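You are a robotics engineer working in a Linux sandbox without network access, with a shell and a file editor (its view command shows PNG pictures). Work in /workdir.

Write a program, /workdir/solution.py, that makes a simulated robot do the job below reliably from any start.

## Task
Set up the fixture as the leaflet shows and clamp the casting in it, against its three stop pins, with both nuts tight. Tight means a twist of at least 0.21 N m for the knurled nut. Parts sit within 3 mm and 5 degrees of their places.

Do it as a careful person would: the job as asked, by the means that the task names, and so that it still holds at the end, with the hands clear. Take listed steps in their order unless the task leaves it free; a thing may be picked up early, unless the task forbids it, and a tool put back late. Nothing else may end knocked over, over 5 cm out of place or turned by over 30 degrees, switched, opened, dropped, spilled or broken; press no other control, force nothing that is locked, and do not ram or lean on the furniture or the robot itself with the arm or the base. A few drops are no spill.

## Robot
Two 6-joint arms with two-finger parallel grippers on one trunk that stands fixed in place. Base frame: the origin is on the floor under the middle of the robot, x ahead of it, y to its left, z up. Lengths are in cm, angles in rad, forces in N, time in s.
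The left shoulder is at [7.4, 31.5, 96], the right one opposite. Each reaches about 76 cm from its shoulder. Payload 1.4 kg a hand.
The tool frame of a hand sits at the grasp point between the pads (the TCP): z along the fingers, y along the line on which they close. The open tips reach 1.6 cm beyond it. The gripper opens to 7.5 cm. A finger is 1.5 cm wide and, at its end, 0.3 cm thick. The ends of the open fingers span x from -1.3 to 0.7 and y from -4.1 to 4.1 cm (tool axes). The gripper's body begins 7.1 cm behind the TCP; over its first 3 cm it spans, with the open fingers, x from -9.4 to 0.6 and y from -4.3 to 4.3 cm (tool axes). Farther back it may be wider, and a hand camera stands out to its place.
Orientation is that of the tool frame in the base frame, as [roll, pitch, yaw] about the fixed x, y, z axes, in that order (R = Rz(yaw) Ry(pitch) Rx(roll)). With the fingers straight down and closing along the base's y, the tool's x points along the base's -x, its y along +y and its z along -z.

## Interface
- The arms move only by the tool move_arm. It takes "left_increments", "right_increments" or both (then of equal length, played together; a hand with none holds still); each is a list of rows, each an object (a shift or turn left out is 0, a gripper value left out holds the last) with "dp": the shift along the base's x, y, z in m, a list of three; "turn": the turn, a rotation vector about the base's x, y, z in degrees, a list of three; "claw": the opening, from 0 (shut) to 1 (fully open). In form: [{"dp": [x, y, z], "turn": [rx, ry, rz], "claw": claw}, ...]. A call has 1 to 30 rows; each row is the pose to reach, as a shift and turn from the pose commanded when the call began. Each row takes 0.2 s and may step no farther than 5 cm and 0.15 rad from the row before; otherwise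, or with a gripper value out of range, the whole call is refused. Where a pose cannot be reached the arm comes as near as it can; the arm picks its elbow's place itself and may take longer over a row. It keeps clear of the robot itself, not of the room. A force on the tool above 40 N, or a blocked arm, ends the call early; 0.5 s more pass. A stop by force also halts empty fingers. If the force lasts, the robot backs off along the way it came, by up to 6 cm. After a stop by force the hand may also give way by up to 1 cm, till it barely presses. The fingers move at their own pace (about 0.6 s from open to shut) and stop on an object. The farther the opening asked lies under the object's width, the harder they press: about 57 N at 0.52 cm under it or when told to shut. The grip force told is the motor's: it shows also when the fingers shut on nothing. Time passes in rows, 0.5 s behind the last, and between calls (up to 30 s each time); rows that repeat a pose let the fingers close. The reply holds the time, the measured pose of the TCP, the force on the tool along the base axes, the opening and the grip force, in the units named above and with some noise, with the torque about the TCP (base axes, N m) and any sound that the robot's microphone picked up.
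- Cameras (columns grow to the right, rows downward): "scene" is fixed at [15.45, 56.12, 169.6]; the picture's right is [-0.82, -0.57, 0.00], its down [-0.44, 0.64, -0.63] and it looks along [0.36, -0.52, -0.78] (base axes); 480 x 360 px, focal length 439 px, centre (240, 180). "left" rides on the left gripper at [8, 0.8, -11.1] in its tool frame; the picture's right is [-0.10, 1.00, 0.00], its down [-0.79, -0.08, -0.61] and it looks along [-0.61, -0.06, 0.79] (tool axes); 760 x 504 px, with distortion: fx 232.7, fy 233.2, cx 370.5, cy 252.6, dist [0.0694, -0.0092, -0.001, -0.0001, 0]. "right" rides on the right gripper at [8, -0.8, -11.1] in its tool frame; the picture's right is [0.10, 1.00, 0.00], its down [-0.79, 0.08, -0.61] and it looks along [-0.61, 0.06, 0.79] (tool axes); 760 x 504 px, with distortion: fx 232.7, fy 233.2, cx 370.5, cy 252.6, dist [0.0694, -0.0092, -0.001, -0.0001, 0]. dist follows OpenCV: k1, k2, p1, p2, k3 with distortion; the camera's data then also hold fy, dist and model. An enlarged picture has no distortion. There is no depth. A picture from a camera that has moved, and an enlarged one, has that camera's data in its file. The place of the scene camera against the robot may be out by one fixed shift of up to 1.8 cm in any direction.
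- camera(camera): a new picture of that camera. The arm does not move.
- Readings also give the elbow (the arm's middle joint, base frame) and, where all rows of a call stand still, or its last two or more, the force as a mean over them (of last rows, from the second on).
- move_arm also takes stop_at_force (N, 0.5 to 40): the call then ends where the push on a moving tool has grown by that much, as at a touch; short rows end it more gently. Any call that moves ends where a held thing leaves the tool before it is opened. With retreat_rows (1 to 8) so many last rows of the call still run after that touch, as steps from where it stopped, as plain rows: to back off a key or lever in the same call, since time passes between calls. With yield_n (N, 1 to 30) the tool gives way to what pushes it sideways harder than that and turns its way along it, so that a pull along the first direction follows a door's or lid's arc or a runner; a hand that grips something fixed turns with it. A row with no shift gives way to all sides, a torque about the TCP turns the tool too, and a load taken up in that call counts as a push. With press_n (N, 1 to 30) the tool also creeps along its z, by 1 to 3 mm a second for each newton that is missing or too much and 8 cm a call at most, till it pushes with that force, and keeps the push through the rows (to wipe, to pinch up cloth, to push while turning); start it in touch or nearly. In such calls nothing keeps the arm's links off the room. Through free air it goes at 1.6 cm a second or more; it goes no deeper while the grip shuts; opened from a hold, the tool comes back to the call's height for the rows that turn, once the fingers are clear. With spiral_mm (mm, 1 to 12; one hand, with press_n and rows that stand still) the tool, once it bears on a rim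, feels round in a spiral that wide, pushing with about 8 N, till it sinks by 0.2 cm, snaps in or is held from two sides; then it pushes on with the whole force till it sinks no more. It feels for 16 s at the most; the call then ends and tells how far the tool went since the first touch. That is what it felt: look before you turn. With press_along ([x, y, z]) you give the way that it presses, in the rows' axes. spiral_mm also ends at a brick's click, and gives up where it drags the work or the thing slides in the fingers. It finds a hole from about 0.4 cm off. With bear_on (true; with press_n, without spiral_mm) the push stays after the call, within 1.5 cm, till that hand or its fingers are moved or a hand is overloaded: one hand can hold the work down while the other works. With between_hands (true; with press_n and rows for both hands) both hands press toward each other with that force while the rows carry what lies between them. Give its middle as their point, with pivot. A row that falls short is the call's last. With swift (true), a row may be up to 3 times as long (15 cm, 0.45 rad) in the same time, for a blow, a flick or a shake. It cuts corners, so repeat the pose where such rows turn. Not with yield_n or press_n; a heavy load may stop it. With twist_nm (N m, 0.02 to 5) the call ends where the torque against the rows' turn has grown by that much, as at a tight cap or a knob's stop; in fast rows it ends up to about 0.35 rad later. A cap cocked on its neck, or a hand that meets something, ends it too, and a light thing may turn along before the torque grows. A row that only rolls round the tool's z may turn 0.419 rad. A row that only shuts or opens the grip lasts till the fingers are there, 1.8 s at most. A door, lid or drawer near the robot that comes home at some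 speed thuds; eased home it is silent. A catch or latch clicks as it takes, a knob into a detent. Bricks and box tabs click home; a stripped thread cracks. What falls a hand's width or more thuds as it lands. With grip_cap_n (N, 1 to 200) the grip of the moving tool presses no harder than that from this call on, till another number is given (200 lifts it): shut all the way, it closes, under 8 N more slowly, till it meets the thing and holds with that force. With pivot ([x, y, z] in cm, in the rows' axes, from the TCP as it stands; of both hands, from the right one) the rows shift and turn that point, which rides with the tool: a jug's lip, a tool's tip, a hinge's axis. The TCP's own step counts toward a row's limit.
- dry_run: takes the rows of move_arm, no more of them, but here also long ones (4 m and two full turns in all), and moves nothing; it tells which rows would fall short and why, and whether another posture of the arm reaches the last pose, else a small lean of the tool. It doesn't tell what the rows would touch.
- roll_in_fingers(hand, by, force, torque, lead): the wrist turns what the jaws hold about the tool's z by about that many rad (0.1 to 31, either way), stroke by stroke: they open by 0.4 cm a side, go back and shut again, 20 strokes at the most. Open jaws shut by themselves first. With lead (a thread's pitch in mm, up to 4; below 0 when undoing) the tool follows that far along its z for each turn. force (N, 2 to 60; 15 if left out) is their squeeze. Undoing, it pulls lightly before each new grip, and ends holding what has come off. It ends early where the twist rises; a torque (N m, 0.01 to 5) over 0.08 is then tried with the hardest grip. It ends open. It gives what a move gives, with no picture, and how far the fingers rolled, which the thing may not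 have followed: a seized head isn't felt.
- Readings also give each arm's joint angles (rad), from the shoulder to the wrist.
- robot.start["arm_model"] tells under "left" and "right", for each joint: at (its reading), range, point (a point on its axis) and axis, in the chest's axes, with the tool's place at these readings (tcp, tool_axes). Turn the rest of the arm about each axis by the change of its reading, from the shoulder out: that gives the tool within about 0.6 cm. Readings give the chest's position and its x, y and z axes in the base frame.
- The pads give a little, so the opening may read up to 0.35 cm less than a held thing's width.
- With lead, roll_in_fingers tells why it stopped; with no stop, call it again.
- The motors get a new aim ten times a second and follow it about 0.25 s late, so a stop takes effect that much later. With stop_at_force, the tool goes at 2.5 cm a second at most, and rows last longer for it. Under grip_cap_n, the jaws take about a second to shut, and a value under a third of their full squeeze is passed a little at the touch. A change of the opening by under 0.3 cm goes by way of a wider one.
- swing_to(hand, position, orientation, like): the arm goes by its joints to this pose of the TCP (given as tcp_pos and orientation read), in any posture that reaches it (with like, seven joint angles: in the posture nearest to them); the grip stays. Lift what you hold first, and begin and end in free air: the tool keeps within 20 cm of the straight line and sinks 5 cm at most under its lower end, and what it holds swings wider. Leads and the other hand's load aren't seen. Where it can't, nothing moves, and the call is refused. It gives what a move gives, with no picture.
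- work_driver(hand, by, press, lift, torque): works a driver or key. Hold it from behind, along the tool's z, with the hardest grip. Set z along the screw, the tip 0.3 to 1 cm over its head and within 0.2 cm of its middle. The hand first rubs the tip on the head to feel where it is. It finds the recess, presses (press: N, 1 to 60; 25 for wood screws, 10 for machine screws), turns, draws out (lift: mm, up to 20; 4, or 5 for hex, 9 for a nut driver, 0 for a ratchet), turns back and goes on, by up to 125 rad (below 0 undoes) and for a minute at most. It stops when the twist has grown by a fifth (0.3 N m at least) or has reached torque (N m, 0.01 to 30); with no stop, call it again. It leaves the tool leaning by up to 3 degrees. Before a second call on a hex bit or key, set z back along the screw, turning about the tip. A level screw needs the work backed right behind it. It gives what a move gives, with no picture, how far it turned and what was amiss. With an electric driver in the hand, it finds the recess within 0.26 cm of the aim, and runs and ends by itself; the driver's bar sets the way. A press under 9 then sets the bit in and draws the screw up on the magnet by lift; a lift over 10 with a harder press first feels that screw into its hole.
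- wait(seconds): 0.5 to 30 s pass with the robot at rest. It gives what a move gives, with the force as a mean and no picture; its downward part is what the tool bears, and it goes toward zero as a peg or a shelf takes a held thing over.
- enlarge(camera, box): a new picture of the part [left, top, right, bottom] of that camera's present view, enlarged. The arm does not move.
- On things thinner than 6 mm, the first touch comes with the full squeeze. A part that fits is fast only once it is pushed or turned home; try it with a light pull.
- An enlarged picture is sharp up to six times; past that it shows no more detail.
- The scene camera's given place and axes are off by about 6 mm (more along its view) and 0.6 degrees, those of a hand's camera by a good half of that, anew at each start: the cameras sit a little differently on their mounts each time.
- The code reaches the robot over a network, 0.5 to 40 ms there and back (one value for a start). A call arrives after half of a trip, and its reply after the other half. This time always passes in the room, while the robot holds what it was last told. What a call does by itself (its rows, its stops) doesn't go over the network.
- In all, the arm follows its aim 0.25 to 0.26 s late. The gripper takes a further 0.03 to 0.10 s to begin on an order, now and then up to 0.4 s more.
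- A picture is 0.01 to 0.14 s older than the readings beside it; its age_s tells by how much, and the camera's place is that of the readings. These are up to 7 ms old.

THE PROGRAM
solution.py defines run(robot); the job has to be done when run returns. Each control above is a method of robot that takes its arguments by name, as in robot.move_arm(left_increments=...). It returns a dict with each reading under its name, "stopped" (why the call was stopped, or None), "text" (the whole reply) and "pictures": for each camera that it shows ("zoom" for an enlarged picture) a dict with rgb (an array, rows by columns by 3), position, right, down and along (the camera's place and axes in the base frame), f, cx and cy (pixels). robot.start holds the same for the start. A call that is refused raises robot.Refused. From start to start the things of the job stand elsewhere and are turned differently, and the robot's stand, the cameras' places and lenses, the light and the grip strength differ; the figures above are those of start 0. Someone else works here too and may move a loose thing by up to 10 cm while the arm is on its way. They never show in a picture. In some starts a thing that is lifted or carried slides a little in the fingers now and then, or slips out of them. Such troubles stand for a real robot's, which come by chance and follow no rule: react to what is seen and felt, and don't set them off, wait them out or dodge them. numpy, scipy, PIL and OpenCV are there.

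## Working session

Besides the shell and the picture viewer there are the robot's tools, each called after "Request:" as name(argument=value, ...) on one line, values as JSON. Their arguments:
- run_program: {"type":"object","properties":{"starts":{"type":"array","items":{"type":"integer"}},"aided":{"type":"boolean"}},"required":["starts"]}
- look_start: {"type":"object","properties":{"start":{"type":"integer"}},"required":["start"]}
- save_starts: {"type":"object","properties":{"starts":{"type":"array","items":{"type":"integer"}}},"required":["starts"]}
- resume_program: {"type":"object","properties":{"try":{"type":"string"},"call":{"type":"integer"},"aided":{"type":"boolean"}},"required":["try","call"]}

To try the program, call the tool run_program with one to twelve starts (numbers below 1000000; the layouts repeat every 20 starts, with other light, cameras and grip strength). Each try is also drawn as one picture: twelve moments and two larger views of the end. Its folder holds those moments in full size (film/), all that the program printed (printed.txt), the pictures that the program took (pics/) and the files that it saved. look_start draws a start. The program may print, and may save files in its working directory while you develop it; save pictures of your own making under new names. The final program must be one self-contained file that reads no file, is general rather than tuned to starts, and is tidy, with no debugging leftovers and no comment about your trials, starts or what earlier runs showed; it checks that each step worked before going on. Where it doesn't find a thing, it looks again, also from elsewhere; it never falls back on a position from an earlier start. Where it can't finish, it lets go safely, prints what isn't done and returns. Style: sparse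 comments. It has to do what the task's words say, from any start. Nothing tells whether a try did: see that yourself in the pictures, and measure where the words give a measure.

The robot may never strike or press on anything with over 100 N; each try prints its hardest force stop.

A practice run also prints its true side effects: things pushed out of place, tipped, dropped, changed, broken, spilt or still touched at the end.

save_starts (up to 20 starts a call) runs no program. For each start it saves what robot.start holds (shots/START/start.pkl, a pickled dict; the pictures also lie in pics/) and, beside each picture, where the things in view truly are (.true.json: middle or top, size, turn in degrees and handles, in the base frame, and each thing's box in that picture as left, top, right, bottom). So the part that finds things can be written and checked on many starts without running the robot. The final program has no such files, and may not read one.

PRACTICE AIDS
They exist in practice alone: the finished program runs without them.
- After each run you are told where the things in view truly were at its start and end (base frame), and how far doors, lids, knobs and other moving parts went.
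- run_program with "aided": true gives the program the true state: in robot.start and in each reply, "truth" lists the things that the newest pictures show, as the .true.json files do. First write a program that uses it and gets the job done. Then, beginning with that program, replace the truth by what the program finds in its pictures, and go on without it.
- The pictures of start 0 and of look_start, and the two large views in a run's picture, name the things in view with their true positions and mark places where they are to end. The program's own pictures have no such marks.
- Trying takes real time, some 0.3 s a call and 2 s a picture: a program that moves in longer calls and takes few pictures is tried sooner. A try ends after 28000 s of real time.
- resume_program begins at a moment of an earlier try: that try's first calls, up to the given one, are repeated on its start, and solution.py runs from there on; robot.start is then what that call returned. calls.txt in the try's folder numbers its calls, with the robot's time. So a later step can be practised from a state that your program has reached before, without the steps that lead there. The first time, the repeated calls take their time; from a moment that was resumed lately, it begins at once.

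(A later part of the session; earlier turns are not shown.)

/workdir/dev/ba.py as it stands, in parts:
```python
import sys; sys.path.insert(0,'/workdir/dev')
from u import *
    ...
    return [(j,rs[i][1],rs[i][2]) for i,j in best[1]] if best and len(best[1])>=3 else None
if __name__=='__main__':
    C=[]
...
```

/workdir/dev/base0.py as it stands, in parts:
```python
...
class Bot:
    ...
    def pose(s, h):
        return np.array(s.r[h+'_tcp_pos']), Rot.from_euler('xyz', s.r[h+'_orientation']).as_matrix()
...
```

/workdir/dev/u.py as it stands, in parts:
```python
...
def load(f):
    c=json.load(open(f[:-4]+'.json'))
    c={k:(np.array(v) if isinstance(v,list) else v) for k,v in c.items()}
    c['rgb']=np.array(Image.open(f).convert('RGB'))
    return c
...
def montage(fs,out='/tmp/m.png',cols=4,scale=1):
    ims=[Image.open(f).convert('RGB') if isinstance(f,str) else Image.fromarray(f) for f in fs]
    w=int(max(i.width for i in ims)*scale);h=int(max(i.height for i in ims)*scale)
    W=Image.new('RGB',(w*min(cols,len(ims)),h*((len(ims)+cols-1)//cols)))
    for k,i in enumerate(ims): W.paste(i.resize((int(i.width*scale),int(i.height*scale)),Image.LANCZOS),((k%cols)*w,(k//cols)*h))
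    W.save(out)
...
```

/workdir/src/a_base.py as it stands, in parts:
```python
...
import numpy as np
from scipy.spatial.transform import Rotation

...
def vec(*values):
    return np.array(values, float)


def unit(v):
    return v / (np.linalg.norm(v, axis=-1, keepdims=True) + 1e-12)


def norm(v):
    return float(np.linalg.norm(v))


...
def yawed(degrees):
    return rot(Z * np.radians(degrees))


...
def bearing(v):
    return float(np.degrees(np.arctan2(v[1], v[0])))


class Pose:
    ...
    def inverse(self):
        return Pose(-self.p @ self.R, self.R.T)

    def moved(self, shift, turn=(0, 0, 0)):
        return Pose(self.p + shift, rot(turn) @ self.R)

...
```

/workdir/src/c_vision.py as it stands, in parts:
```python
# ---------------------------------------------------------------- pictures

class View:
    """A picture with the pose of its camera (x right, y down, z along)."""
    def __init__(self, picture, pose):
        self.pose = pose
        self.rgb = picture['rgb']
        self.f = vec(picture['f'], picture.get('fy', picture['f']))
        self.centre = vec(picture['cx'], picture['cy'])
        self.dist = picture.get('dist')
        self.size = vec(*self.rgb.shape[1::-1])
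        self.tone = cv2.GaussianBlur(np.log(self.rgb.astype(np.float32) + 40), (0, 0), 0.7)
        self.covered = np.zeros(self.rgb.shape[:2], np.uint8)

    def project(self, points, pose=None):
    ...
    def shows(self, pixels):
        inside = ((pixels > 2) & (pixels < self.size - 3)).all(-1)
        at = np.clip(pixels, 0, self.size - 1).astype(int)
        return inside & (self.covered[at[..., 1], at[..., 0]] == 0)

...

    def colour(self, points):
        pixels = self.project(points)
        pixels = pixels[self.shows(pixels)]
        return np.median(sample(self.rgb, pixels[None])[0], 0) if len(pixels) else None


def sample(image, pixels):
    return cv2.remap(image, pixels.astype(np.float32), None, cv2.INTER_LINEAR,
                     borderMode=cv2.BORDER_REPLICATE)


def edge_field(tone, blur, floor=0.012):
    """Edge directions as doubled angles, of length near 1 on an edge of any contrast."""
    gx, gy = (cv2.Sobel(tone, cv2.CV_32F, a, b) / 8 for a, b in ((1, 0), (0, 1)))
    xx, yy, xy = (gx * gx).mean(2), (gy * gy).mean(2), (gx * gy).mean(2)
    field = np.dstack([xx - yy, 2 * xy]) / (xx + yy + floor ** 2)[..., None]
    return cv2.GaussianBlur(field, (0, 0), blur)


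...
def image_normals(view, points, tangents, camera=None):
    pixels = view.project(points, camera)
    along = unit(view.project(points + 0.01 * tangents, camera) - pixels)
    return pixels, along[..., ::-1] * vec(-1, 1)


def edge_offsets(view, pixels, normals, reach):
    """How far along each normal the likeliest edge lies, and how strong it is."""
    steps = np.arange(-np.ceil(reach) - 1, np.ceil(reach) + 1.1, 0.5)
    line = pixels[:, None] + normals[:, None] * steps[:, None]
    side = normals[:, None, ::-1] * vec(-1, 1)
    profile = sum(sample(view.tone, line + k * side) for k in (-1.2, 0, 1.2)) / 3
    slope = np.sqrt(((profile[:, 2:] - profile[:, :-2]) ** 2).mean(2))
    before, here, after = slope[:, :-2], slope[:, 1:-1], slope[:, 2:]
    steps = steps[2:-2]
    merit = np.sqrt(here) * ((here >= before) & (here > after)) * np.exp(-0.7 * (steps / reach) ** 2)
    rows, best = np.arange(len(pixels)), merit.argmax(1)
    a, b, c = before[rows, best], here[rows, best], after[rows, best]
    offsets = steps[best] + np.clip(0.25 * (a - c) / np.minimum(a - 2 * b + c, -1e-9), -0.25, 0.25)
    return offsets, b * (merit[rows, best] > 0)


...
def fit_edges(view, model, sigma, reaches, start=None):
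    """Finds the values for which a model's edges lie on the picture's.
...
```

View /tmp/m.png

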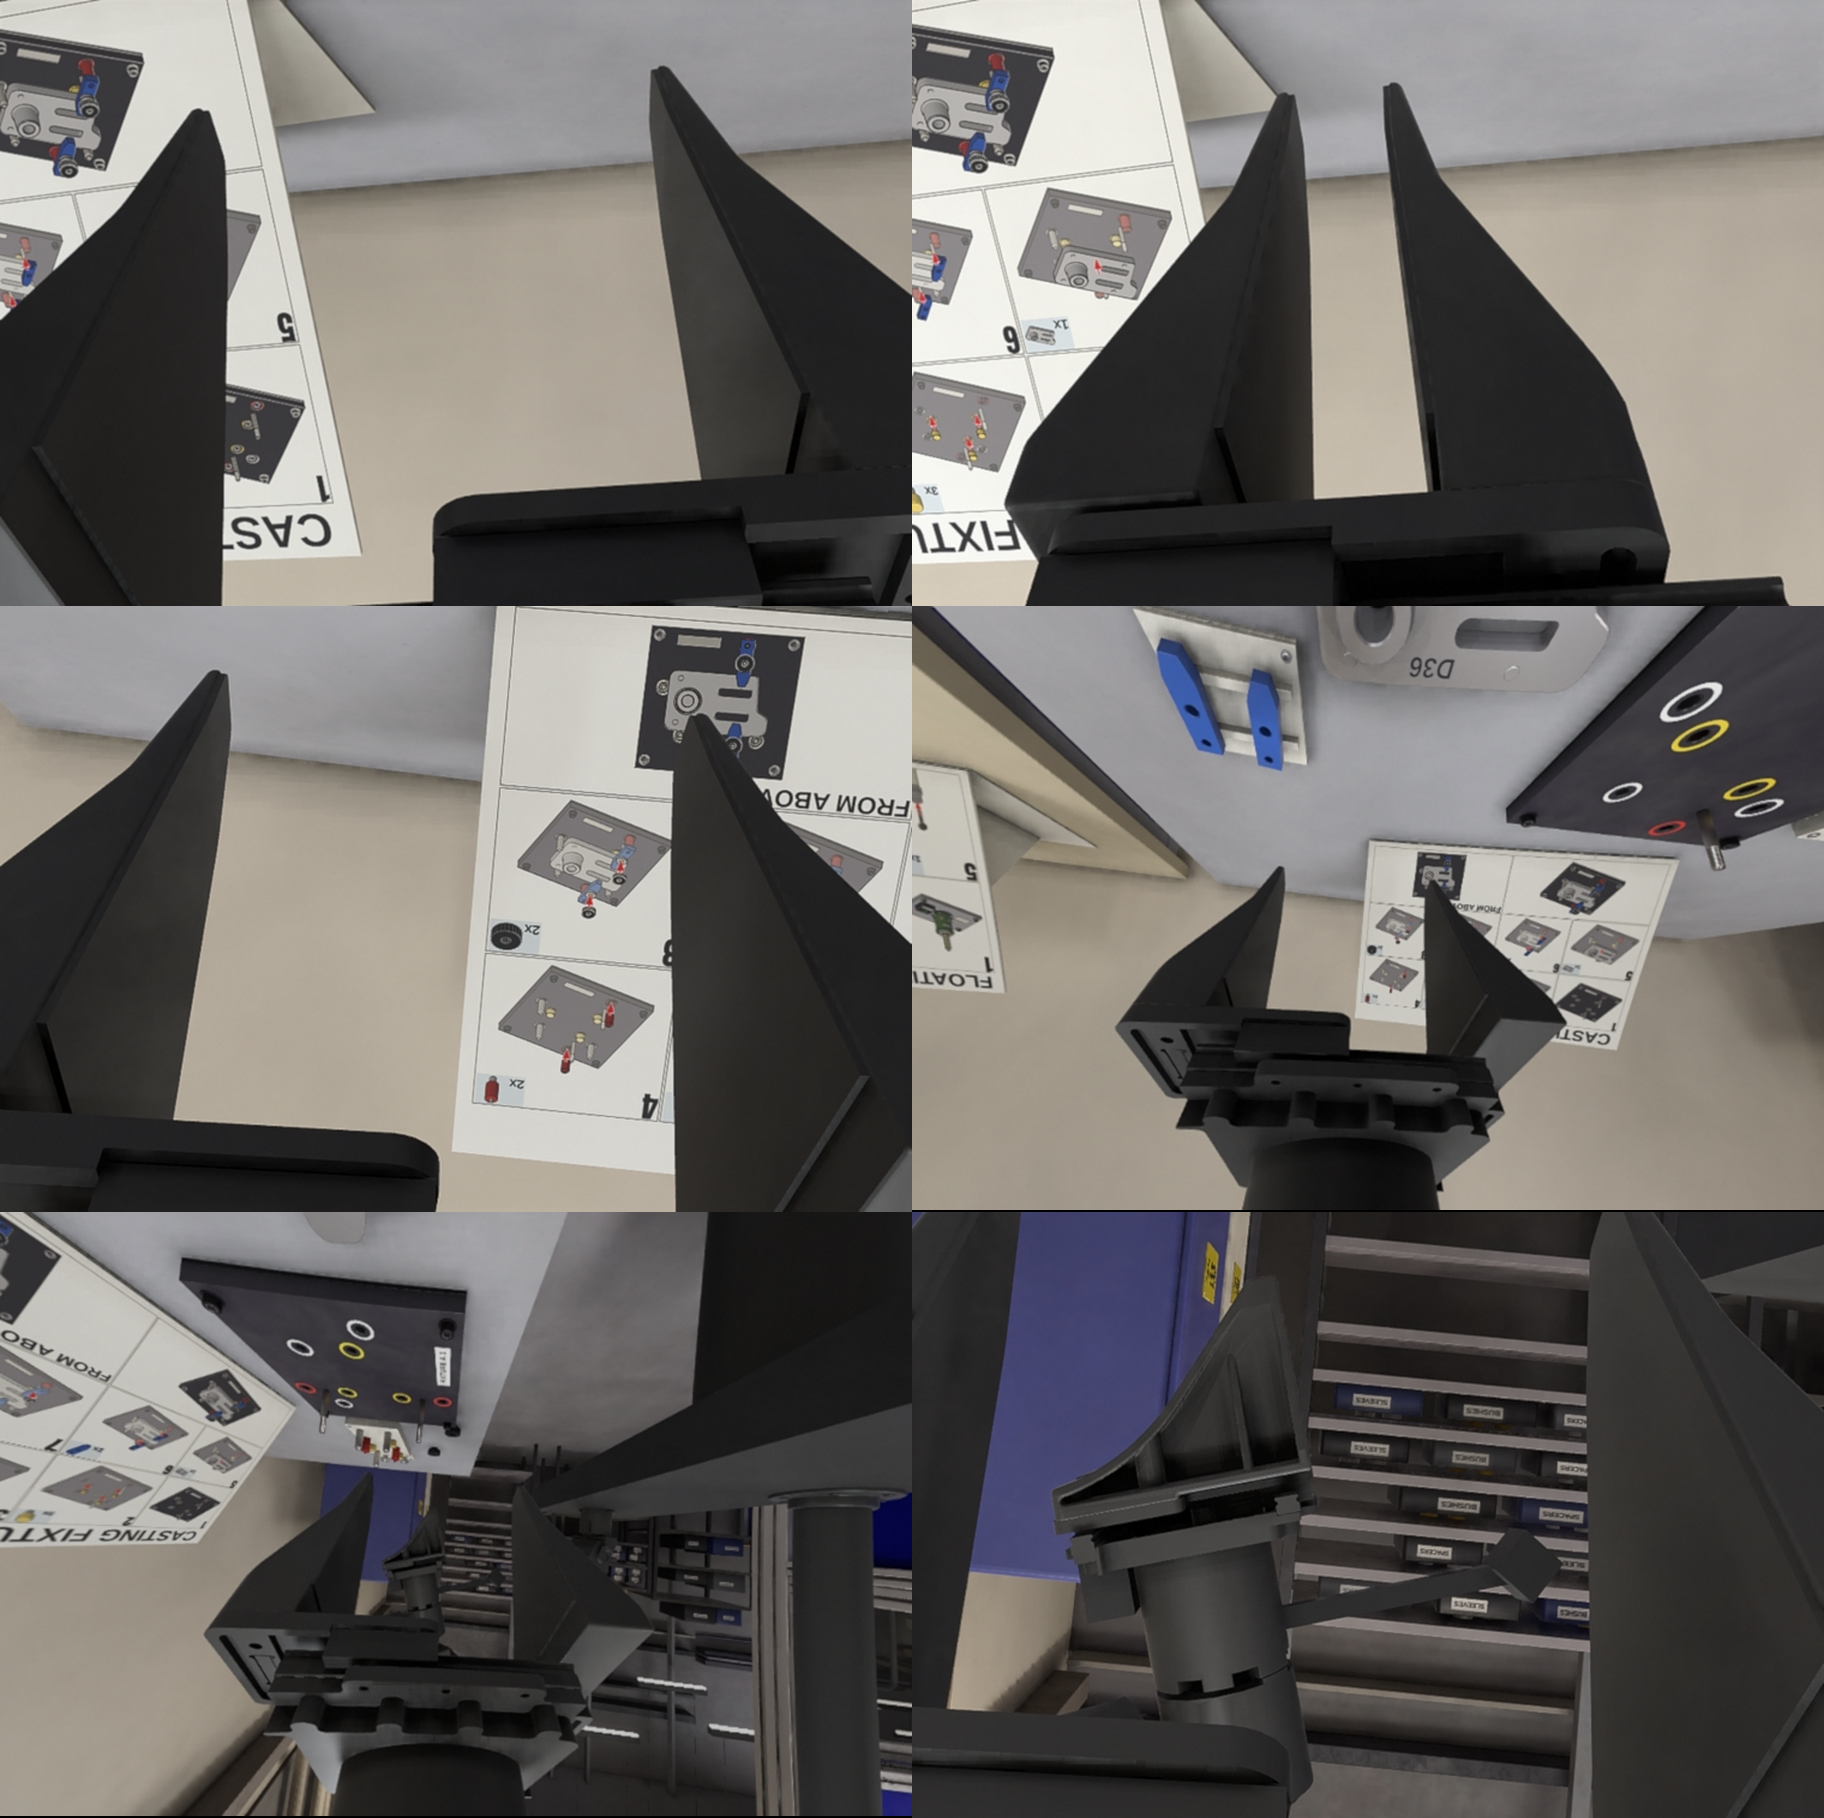

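```bash
cd /workdir; cat > dev/fing.py <<'EOF'
import sys; sys.path.insert(0,'/workdir/dev')
import u
exec(open('src/a_base.py').read());exec(open('src/c_vision.py').read())
from scipy.optimize import least_squares
import pickle,glob
np.set_printoptions(precision=3,suppress=True,linewidth=200)
def mount(h):
    s=1 if h=='left' else -1
    return Pose((8,.8*s,-11.1),Rotation.from_matrix(np.array([[-.0977*s,.9952,0],[-.7865,-.0773*s,-.6128],[-.6099,-.0598*s,.7902]]).T).as_matrix())
def curves(S,w,n=(8,22,4,18,22)):
    # S: apex inner, far corner, far edge end, apex outer, kink, outer end
    a,fc,fe,ao,k,oe=S.reshape(6,3)
    P=[];T=[]
    for s in (1,-1):
        for (A,B),m in zip(((a,fc),(fc,fe),(a,ao),(ao,k),(k,oe)),n):
            t=np.linspace(.15,.85,m)[:,None];f=vec(1,s,1)
            P.append((A+(B-A)*t+vec(0,w,0))*f);T.append(np.tile(unit(B-A)*f,(m,1)))
    return np.vstack(P),np.vstack(T)
S0=np.array([(.45,0,1.6),(-.6,0,1.6),(-3.6,0,-1.6),(.45,.25,1.6),(.55,.75,-.6),(.6,2.2,-3.6)])
if __name__=='__main__':
    fs=sorted(glob.glob('runs/007_start0/pics/*.png'))
    pics=[('left',fs[3],3.75),('left',fs[5],1.875),('left',fs[6],.75),('right',fs[7],3.75),('right',fs[9],1.875),('right',fs[10],.75)]
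    V=[View(u.load(f),mount(h)) for h,f,w in pics]
    free=np.ones((6,3));free[:3,1]=0;free[2,2]=free[5,2]=0
    def unpack(x): return (S0+x[:18].reshape(6,3)*free),{h:mount(h).moved(x[18+6*i:21+6*i],x[21+6*i:24+6*i]) for i,h in enumerate(('left','right'))}
    x=np.zeros(36);sig=np.r_[np.full(18,.4),[.2]*3,[.004]*3,[.2]*3,[.004]*3,[.01]*6]
    for reach in (30,20,12,8,4,3):
        S,M=unpack(x);D=[]
        for i,(v,(h,f,w)) in enumerate(zip(V,pics)):
            px,n=image_normals(v,*curves(S,w+x[30+i]),M[h]);o,s=edge_offsets(v,px,n,reach);k=v.shows(px)&(s>.03);D.append((px+n*o[:,None],n,k))
        def res(x):
            S,M=unpack(x)
            return np.concatenate([(((v.project(curves(S,w+x[30+i])[0],M[h])-d[0])*d[1]).sum(1))[d[2]] for i,(v,(h,f,w),d) in enumerate(zip(V,pics,D))]+[x/sig*.5])
        x=least_squares(res,x,loss='cauchy',f_scale=reach/4,x_scale=sig).x
        print(reach,np.median(np.abs(res(x))))
    S,M=unpack(x);print(S,x[18:])
    ims=[]
    for i,(v,(h,f,w)) in enumerate(zip(V,pics)):
        im=v.rgb.copy()
        for p in v.project(curves(S,w)[0],M[h]): cv2.circle(im,(int(round(p[0])),int(round(p[1]))),1,(255,0,0),-1)
        ims.append(im)
    u.montage(ims[::2],cols=3,scale=.8)
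    out=[]
    for i in range(20):
        s=pickle.load(open(f'shots/{i}/start.pkl','rb'))
        for h in ('left','right'):
            v=View(s['pictures'][h],mount(h));P,T=curves(S,3.75)
            F=fit_edges(v,lambda y,fr:(P,T,mount(h).moved(y[:3],y[3:]),None),[.2]*3+[.004]*3,(10,7,5,3,2,1.5))
            tip=vec(0,0,1);m=mount(h).moved(F.values[:3],F.values[3:])
            out.append(np.r_[mount(h)(m.inverse()(tip))-tip,F.support])
    out=np.array(out);g=out[:,3]>.6;print(g.sum(),out[g].mean(0),out[g].std(0),out[:,3])
EOF
time python3 dev/fing.py
```

```text
30 1.1642162627379475
20 0.39122785461422005
12 0.2074234110489055
8 0.1657407599296095
4 0.13780520450795714
3 0.12820338854582428
[[ 0.462  0.     1.777]
 [-0.798  0.     1.732]
 [-3.148  0.    -1.6  ]
 [ 0.519  0.265  1.809]
 [ 0.539  0.743 -0.985]
 [ 0.559  1.811 -3.6  ]] [ 0.091  0.435 -0.156 -0.006  0.002  0.004 -0.145 -0.004  0.418  0.001 -0.002 -0.004 -0.003  0.029  0.01  -0.007  0.027  0.009]
36 [-0.016 -0.029 -0.153  0.94 ] [0.275 0.201 0.218 0.086] [0.946 0.966 0.973 0.98  0.588 0.98  0.959 1.    1.    0.973 0.547 0.399 0.946 0.993 0.926 0.993 1.    1.    0.973 0.966 0.939 0.669 0.986 0.784 0.568 0.986 0.939 0.986 0.642 0.959 0.986 0.939 0.75
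 0.98  0.973 0.98  0.953 0.919 0.899 0.986]
real	0m31.302s
user	0m28.304s
sys	0m0.445s
```

View /tmp/m.png

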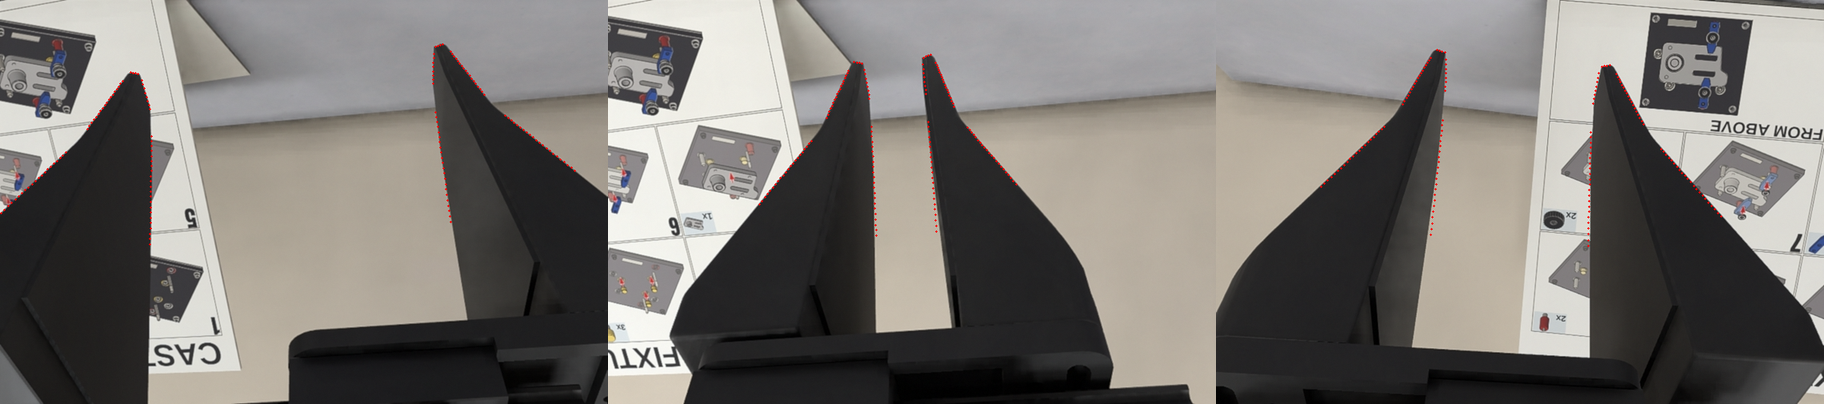

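```bash
cd /workdir; sed -i 's/^S0=.*/S0=np.array([(.45,0,1.62),(-.6,0,1.6),(-3.4,.12,-1.6),(.5,.25,1.65),(.53,.743,-1.14),(.55,1.87,-3.75)])/; s/free\[:3,1\]=0/free[:1,1]=0/; s/np.full(18,.4)/np.full(18,.15)/' dev/fing.py; python3 dev/fing.py | head -14 | tail -9
```

```text
3 0.11496785021387053
[[ 0.476  0.     1.672]
 [-0.777 -0.039  1.396]
 [-3.415  0.087 -1.6  ]
 [ 0.544  0.265  1.687]
 [ 0.562  0.744 -1.107]
 [ 0.578  1.827 -3.75 ]] [ 0.116  0.43  -0.281 -0.006  0.002  0.003 -0.126 -0.001  0.301  0.001 -0.002 -0.003 -0.003  0.029  0.009 -0.009  0.026  0.009]
37 [-0.024 -0.039 -0.069  0.949] [0.278 0.205 0.233 0.08 ] [0.905 0.973 0.98  0.986 0.588 0.973 0.966 1.    1.    0.973 0.561 0.385 0.98  0.993 0.919 1.    1.    0.986 0.973 0.973 0.946 0.98  0.986 0.912 0.655 0.993 0.939 0.986 0.615 0.959 0.986 0.932 0.986
 0.932 0.986 0.98  0.959 0.926 0.899 0.986]
```

View /tmp/m.png

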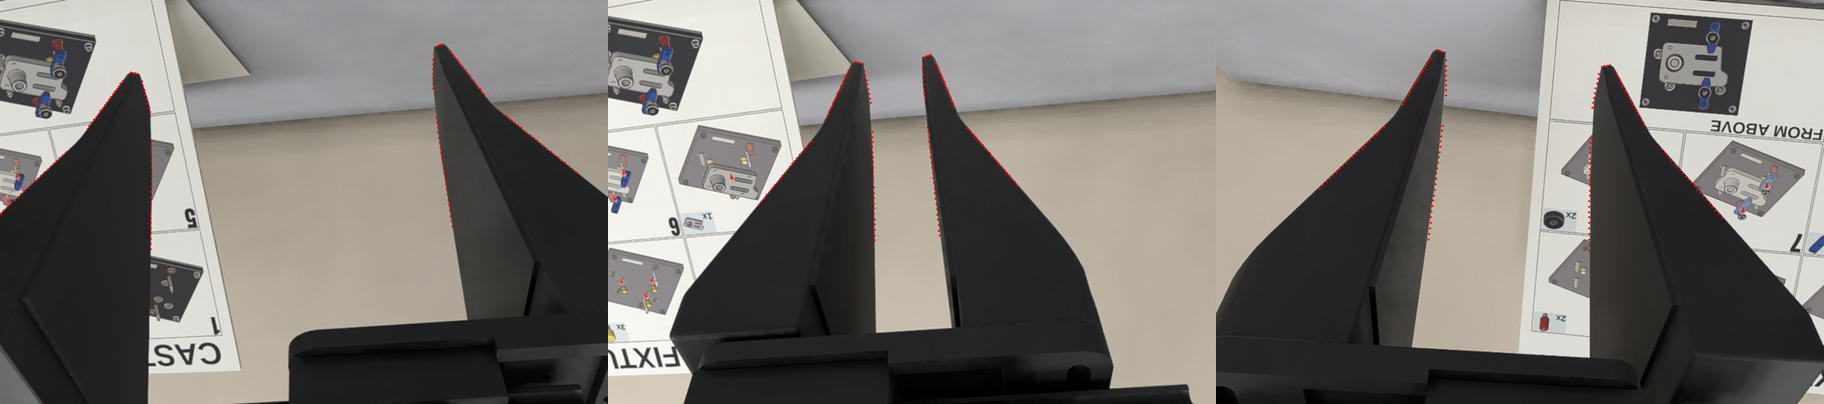

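```bash
cd /workdir; sed -i 's/u.montage(ims\[::2\],cols=3,scale=.8)/u.montage([ims[k][30:330,c:c+130] for k,c in ((0,100),(0,510),(3,110),(3,530),(4,230),(4,440))],cols=6,scale=2.3)/' dev/fing.py; python3 dev/fing.py >/dev/null
```

```text
(no output)
```

View /tmp/m.png

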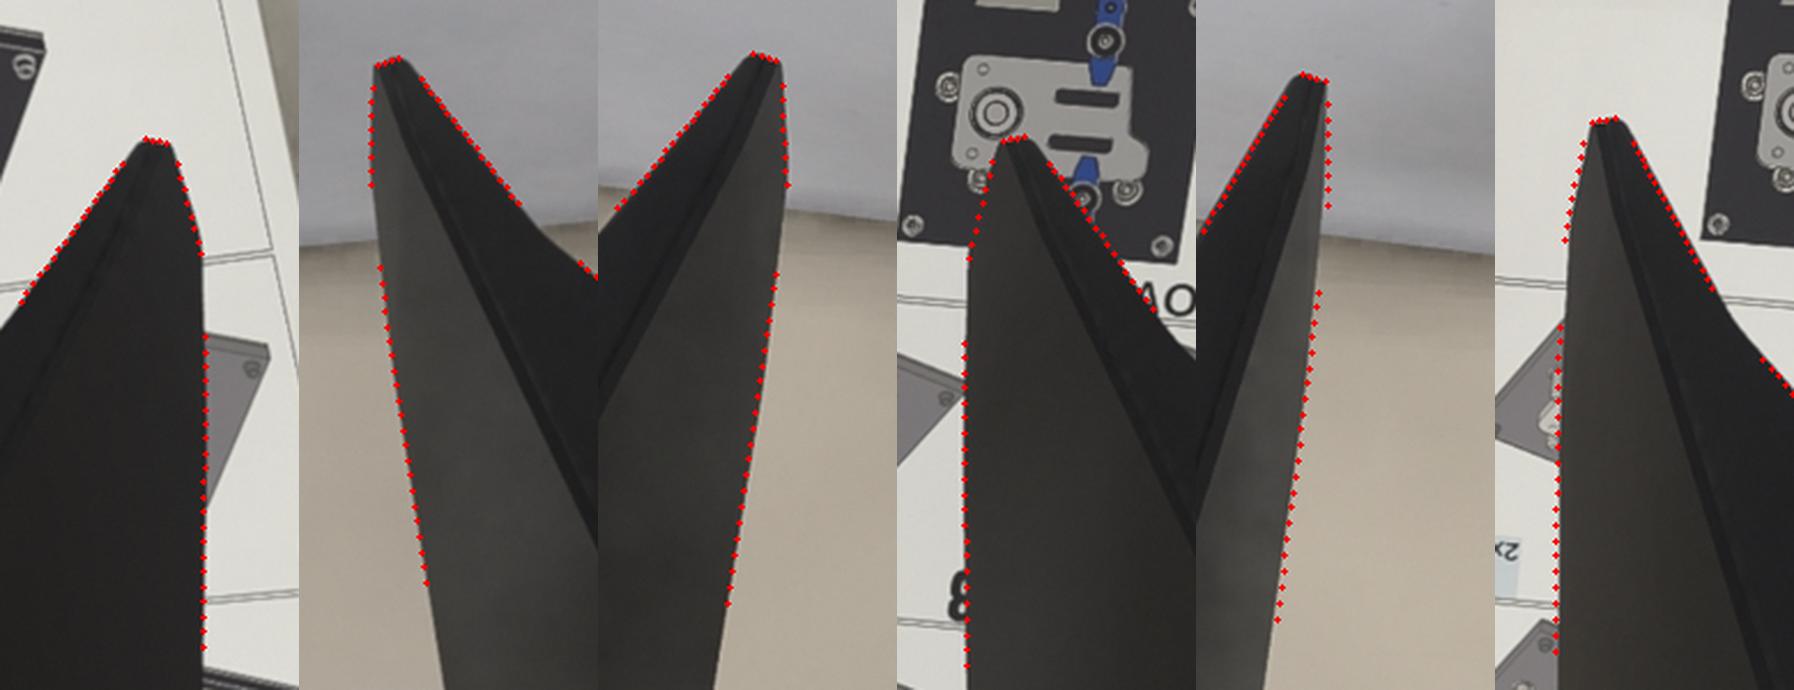

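```bash
cd /workdir; cat > src/b_shapes.py <<'EOF'
# ---------------------------------------------------------------- shapes

def circle(x, y, radius, count=40):
    angles = np.arange(count) * 2 * np.pi / count
    return np.c_[x + radius * np.cos(angles), y + radius * np.sin(angles)]


def rounded(corners):
    """A polygon from (x, y, radius) corners."""
    points = []
    for before, corner, after in zip(np.roll(corners, 1, 0), np.array(corners), np.roll(corners, -1, 0)):
        a, b = unit(before[:2] - corner[:2]), unit(after[:2] - corner[:2])
        half = np.arccos(a @ b) / 2
        middle = corner[:2] + unit(a + b) * corner[2] / np.sin(half)
        first, last = (corner[:2] + v * corner[2] / np.tan(half) - middle for v in (a, b))
        points += [middle + corner[2] * unit(first + t * (last - first))
                   for t in np.linspace(0, 1, 7 if corner[2] else 1)]
    return np.array(points)


def rectangle(x0, x1, y0, y1, radius=0.0):
    return rounded([(x0, y0, radius), (x1, y0, radius), (x1, y1, radius), (x0, y1, radius)])


def trace(polygon, height, spacing):
    """Points at even steps round a polygon, with their tangents."""
    sides = np.roll(polygon, -1, 0) - polygon
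    lengths = np.linalg.norm(sides, axis=1)
    ends = np.cumsum(lengths)
    count = max(int(ends[-1] / spacing), 14)
    at = (np.arange(count) + 0.5) * ends[-1] / count
    side = np.searchsorted(ends, at)
    tangents = unit(sides[side])
    points = polygon[side] + tangents * (at - ends[side] + lengths[side])[:, None]
    return np.c_[points, np.full(count, height)], np.c_[tangents, np.zeros(count)]


def segment(a, b, spacing):
    count = max(int(norm(b - a) / spacing), 1)
    return a + (b - a) * ((np.arange(count) + 0.5) / count)[:, None], np.tile(unit(b - a), (count, 1))


def joined(curves):
    curves = list(curves) + [(np.zeros((0, 3)), np.zeros((0, 3)))]
    return np.vstack([c[0] for c in curves]), np.vstack([c[1] for c in curves])


class Region:
    """Signed distances to a polygon with holes."""

    def __init__(self, outline, holes=()):
        self.low = outline.min(0) - 1
        self.cell = max(np.ptp(outline, axis=0).max() / 500, 0.015)
        size = ((outline.max(0) + 1 - self.low) / self.cell).astype(int) + 1
        mask = np.zeros(size[::-1], np.uint8)
        for polygon, value in [(outline, 1)] + [(hole, 0) for hole in holes]:
            cv2.fillPoly(mask, [np.round((polygon - self.low) / self.cell * 16).astype(np.int32)], value, shift=4)
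        outside, inside = (cv2.distanceTransform(m, cv2.DIST_L2, 5) for m in (1 - mask, mask))
        self.map = (outside - inside + mask) * self.cell

    def distance(self, u, v):
        u, v = (u - self.low[0]) / self.cell, (v - self.low[1]) / self.cell
        i, j = np.clip(v, 0, self.map.shape[0] - 1), np.clip(u, 0, self.map.shape[1] - 1)
        return self.map[(i + 0.5).astype(int), (j + 0.5).astype(int)] + np.hypot(i - v, j - u) * self.cell


class Lathe:
    """A solid of revolution from its (radius, height) profile, which runs up the outside."""

    def __init__(self, profile, at=(0, 0)):
        self.profile, self.at = np.array(profile, float), vec(*at, 0)
        bore = self.profile.copy()
        bore[bore[:, 0] == 0, 0] = -1
        self.region = Region(bore)
        radius, low, high = self.profile[:, 0].max(), self.profile[:, 1].min(), self.profile[:, 1].max()
        self.bounds = self.at + vec(-radius, -radius, low), self.at + vec(radius, radius, high)

    def distance(self, points):
        points = points - self.at
        return self.region.distance(np.hypot(points[..., 0], points[..., 1]), points[..., 2])

    def edges(self, eye, spacing):
        curves, eye = [], eye - self.at
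        for (r0, z0), (r1, z1) in zip(self.profile, np.roll(self.profile, -1, 0)):
            if r0 > 0:
                curves.append(trace(circle(0, 0, r0, 90), z0, spacing))
            if r0 > 0 and z1 - z0 > 0.2:
                graze = (r0 + (r1 - r0) / (z1 - z0) * (eye[2] - z0)) / max(norm(eye[:2]), 1e-6)
                for side in (1, -1) if abs(graze) < 0.9 else ():
                    out = yawed(bearing(eye) + side * np.degrees(np.arccos(graze)))[:, 0]
                    curves.append(segment(r0 * out + z0 * Z, r1 * out + z1 * Z, spacing / 2))
        points, tangents = joined(curves)
        return points + self.at, tangents


class Prism:
    def __init__(self, outline, low, high, holes=(), marks=()):
        self.outline, self.low, self.high = np.array(outline, float), low, high
        self.drawn = [self.outline, *holes, *marks]
        self.region = Region(self.outline, holes)
        self.bounds = vec(*self.outline.min(0), low), vec(*self.outline.max(0), high)

    def distance(self, points):
        flat = self.region.distance(points[..., 0], points[..., 1])
        upright = np.maximum(self.low - points[..., 2], points[..., 2] - self.high)
        return np.where((flat > 0) & (upright > 0), np.hypot(flat, upright), np.maximum(flat, upright))

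    def edges(self, eye, spacing):
        curves = [trace(polygon, self.high, spacing) for polygon in self.drawn]
        curves.append(trace(self.outline, self.low, spacing * 1.5))
        sides = unit(np.roll(self.outline, -1, 0) - self.outline)
        for corner, a, b in zip(self.outline, sides, np.roll(sides, 1, 0)):
            if a @ b < 0.6:
                curves.append(segment(vec(*corner, self.low), vec(*corner, self.high), spacing))
        return joined(curves)


class Hull:
    def __init__(self, points):
        self.planes = np.unique(ConvexHull(points).equations.round(4), axis=0)
        self.bounds = points.min(0), points.max(0)

    def distance(self, points):
        return (points @ self.planes[:, :3].T + self.planes[:, 3]).max(-1)


class Body:
    """Solids at a pose."""

    def __init__(self, solids, pose):
        self.solids, self.pose = solids, pose

    def distance(self, points):
        local = self.pose.inverse()(points)
        return np.min([solid.distance(local) for solid in self.solids], 0)

    def corners(self):
        return self.pose([c for solid in self.solids for c in itertools.product(*zip(*solid.bounds))])

    def hides(self, points, eye, margin):
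        inverse = self.pose.inverse()
        points = inverse(points)
        rays = inverse(eye) - points
        hidden = np.zeros(len(points), bool)
        for solid in self.solids:
            with np.errstate(divide='ignore', invalid='ignore'):
                a, b = (solid.bounds[0] - 0.3 - points) / rays, (solid.bounds[1] + 0.3 - points) / rays
            near, far = np.minimum(a, b).max(1).clip(0), np.maximum(a, b).min(1).clip(None, 1)
            met = np.flatnonzero((near < far) & ~hidden)
            steps = near[met, None] + (far - near)[met, None] * np.linspace(0, 1, 22) ** 1.5
            hidden[met] = solid.distance(points[met, None] + rays[met, None] * steps[..., None]).min(1) < margin
        return hidden

    def edges(self, eye, spacing, others=(), margin=-0.03):
        """The edges that can be seen from the eye, in the body's own frame."""
        local = self.pose.inverse()(eye)
        points, tangents = joined(solid.edges(local, spacing) for solid in self.solids)
        for body in (self, *others):
            seen = ~body.hides(self.pose(points), eye, -0.025 if body is self else margin)
            points, tangents = points[seen], tangents[seen]
        return points, tangents
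EOF
sed -i 's/^from scipy.spatial.transform import Rotation/from scipy.spatial import ConvexHull\nfrom scipy.spatial.transform import Rotation/' src/a_base.py
python3 - <<'EOF'
s=open('src/c_vision.py').read()
s=s.replace("""        self.tone = cv2.GaussianBlur(np.log(self.rgb.astype(np.float32) + 40), (0, 0), 0.7)
        self.covered = np.zeros(self.rgb.shape[:2], np.uint8)
""","""        self.tone = cv2.GaussianBlur(self.rgb.astype(np.float32) + 40, (0, 0), 0.7)
""")
a=s.index("        inside = ((pixels > 2)");b=s.index("    def colour(")
s=s[:a]+"        return ((pixels > 2) & (pixels < self.size - 3)).all(-1)\n\n"+s[b:]
s=s.replace("cv2.Sobel(tone, cv2.CV_32F, a, b)","cv2.Sobel(np.log(tone), cv2.CV_32F, a, b)")
s=s.replace("""    merit = np.sqrt(here) * (""","""    contrast = here / profile[:, 2:-2].mean(2)
    merit = np.sqrt(contrast) * (""")
s=s.replace("return offsets, b * (merit[rows, best] > 0)","return offsets, contrast[rows, best] * (merit[rows, best] > 0)")
s=s.replace("self.centre = vec(picture['cx'], picture['cy'])","self.centre = vec(picture['cx'], picture['cy']) - 0.5")
open('src/c_vision.py','w').write(s)
EOF
cat > src/d_parts.py <<'EOF'
# ---------------------------------------------------------------- the fixture and its parts

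BENCH = -2.0
HOLES = {'pad': [(3.9, 3.5), (0.0, -6.0), (-3.9, 3.5)],
         'pin': [(5.785, -5.5), (5.785, 7.2), (-2.0, -9.28)],
         'post': [(9.8, 3.5), (-9.8, 3.5)]}
STUDS = [(7.0, 3.5), (-7.0, 3.5)]
STUD_TOP = 6.5
RING = (0.92, 1.27)
PLATE = [Prism(rectangle(-12, 12, -12.5, 12.5), BENCH, 0, marks=[
    *(circle(x, y, r) for holes in HOLES.values() for x, y in holes for r in RING),
    rectangle(-10.8, -9.2, -8.0, -1.0)])]
POSTS = [Lathe([(0, 0), (0.4, 0), (0.4, STUD_TOP), (0, STUD_TOP)], at) for at in STUDS]
EOF
cat > dev/lib.py <<'EOF'
import sys,glob,pickle,json,time; sys.path.insert(0,'/workdir/dev')
import u
for _f in sorted(glob.glob('/workdir/src/[a-y]_*.py')): exec(compile(open(_f).read(),_f,'exec'))
from scipy.optimize import least_squares
np.set_printoptions(precision=3,suppress=True,linewidth=200)
def readpose(c): return Pose(c['position'],Rotation.from_matrix(np.array([c['right'],c['down'],c['along']]).T).as_matrix())
def draw(v,P,im=None,col=(255,0,255),cam=None):
    im=v.rgb.copy() if im is None else im
    for p in v.project(P,cam):
        if np.abs(p).max()<5000: cv2.circle(im,(int(round(p[0]*8)),int(round(p[1]*8))),6,col,-1,cv2.LINE_AA,3)
    return im
def ortho(v,x0,x1,y0,y1,z,s,grid=1):
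    A,B=np.meshgrid(np.arange(x1,x0,-1/s),np.arange(y1,y0,-1/s),indexing='ij')
    im=sample(v.rgb,v.project(np.stack([A,B,A*0+z],-1)))
    if grid:
        for k in np.arange(np.ceil(x0+.01),x1,grid): im[int(round((x1-k)*s))%im.shape[0],::5]=(0,255,0) if k%5 else (255,0,0)
        for k in np.arange(np.ceil(y0+.01),y1,grid): im[::5,int(round((y1-k)*s))%im.shape[1]]=(0,255,0) if k%5 else (255,0,0)
    return im
EOF
cat > /tmp/a.py <<'EOF'
exec(open('dev/lib.py').read())
ims=[]
def campose(f,off,rr):
    c=u.load(f);v=View(c,readpose(c).moved(vec(-52,-1.125,-76)+off,np.radians(rr)));p0=v.pose
    B=Body([Prism(rectangle(-30,30,-30,30),-2,0,marks=PLATE[0].drawn[1:-1])],Pose())
    P,T=B.edges(v.pose.p,.2)
    F=fit_edges(v,lambda y,fr:(P,T,p0.moved(y[:3],y[3:]),None),[.3]*3+[.01]*3,(6,4,2,1.5));print(F.values,F.support)
    v.pose=p0.moved(F.values[:3],F.values[3:]);return v
V=[campose('runs/005_start0/pics/004_left.png',(-.05,2.25,.16),(-.77,-.7,-1.53)),campose('runs/003_start0/pics/009_zoom.png',(-.05,1.21,-.43),(-1.67,-1.31,2.2)),campose('runs/005_start0/pics/005_zoom.png',(-.04,2.22,.13),(-.74,-.63,-1.52)),campose('runs/005_start0/pics/013_zoom.png',(-.14,2.16,.02),(-.07,-.62,-1.96))]
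ims=[ortho(v,-14,14,-14,14,0,26) for v in V[:2]]
for v in V[2:]: ims.append(draw(v,Body(PLATE+POSTS,Pose()).edges(v.pose.p,.2)[0]))
u.montage(ims,cols=2,scale=1.2)
EOF
time python3 /tmp/a.py
```

```text
[ 0.018 -0.058 -0.004  0.002  0.002 -0.002] 0.5285832642916322
[ 0.004 -0.028  0.026 -0.001  0.002 -0.   ] 0.7421652421652422
[-0.006 -0.002 -0.029 -0.001  0.001 -0.   ] 0.975051975051975
[ 0.011  0.051 -0.078 -0.003 -0.    -0.002] 0.7477064220183486
real	0m6.722s
user	0m3.977s
sys	0m0.623s
```

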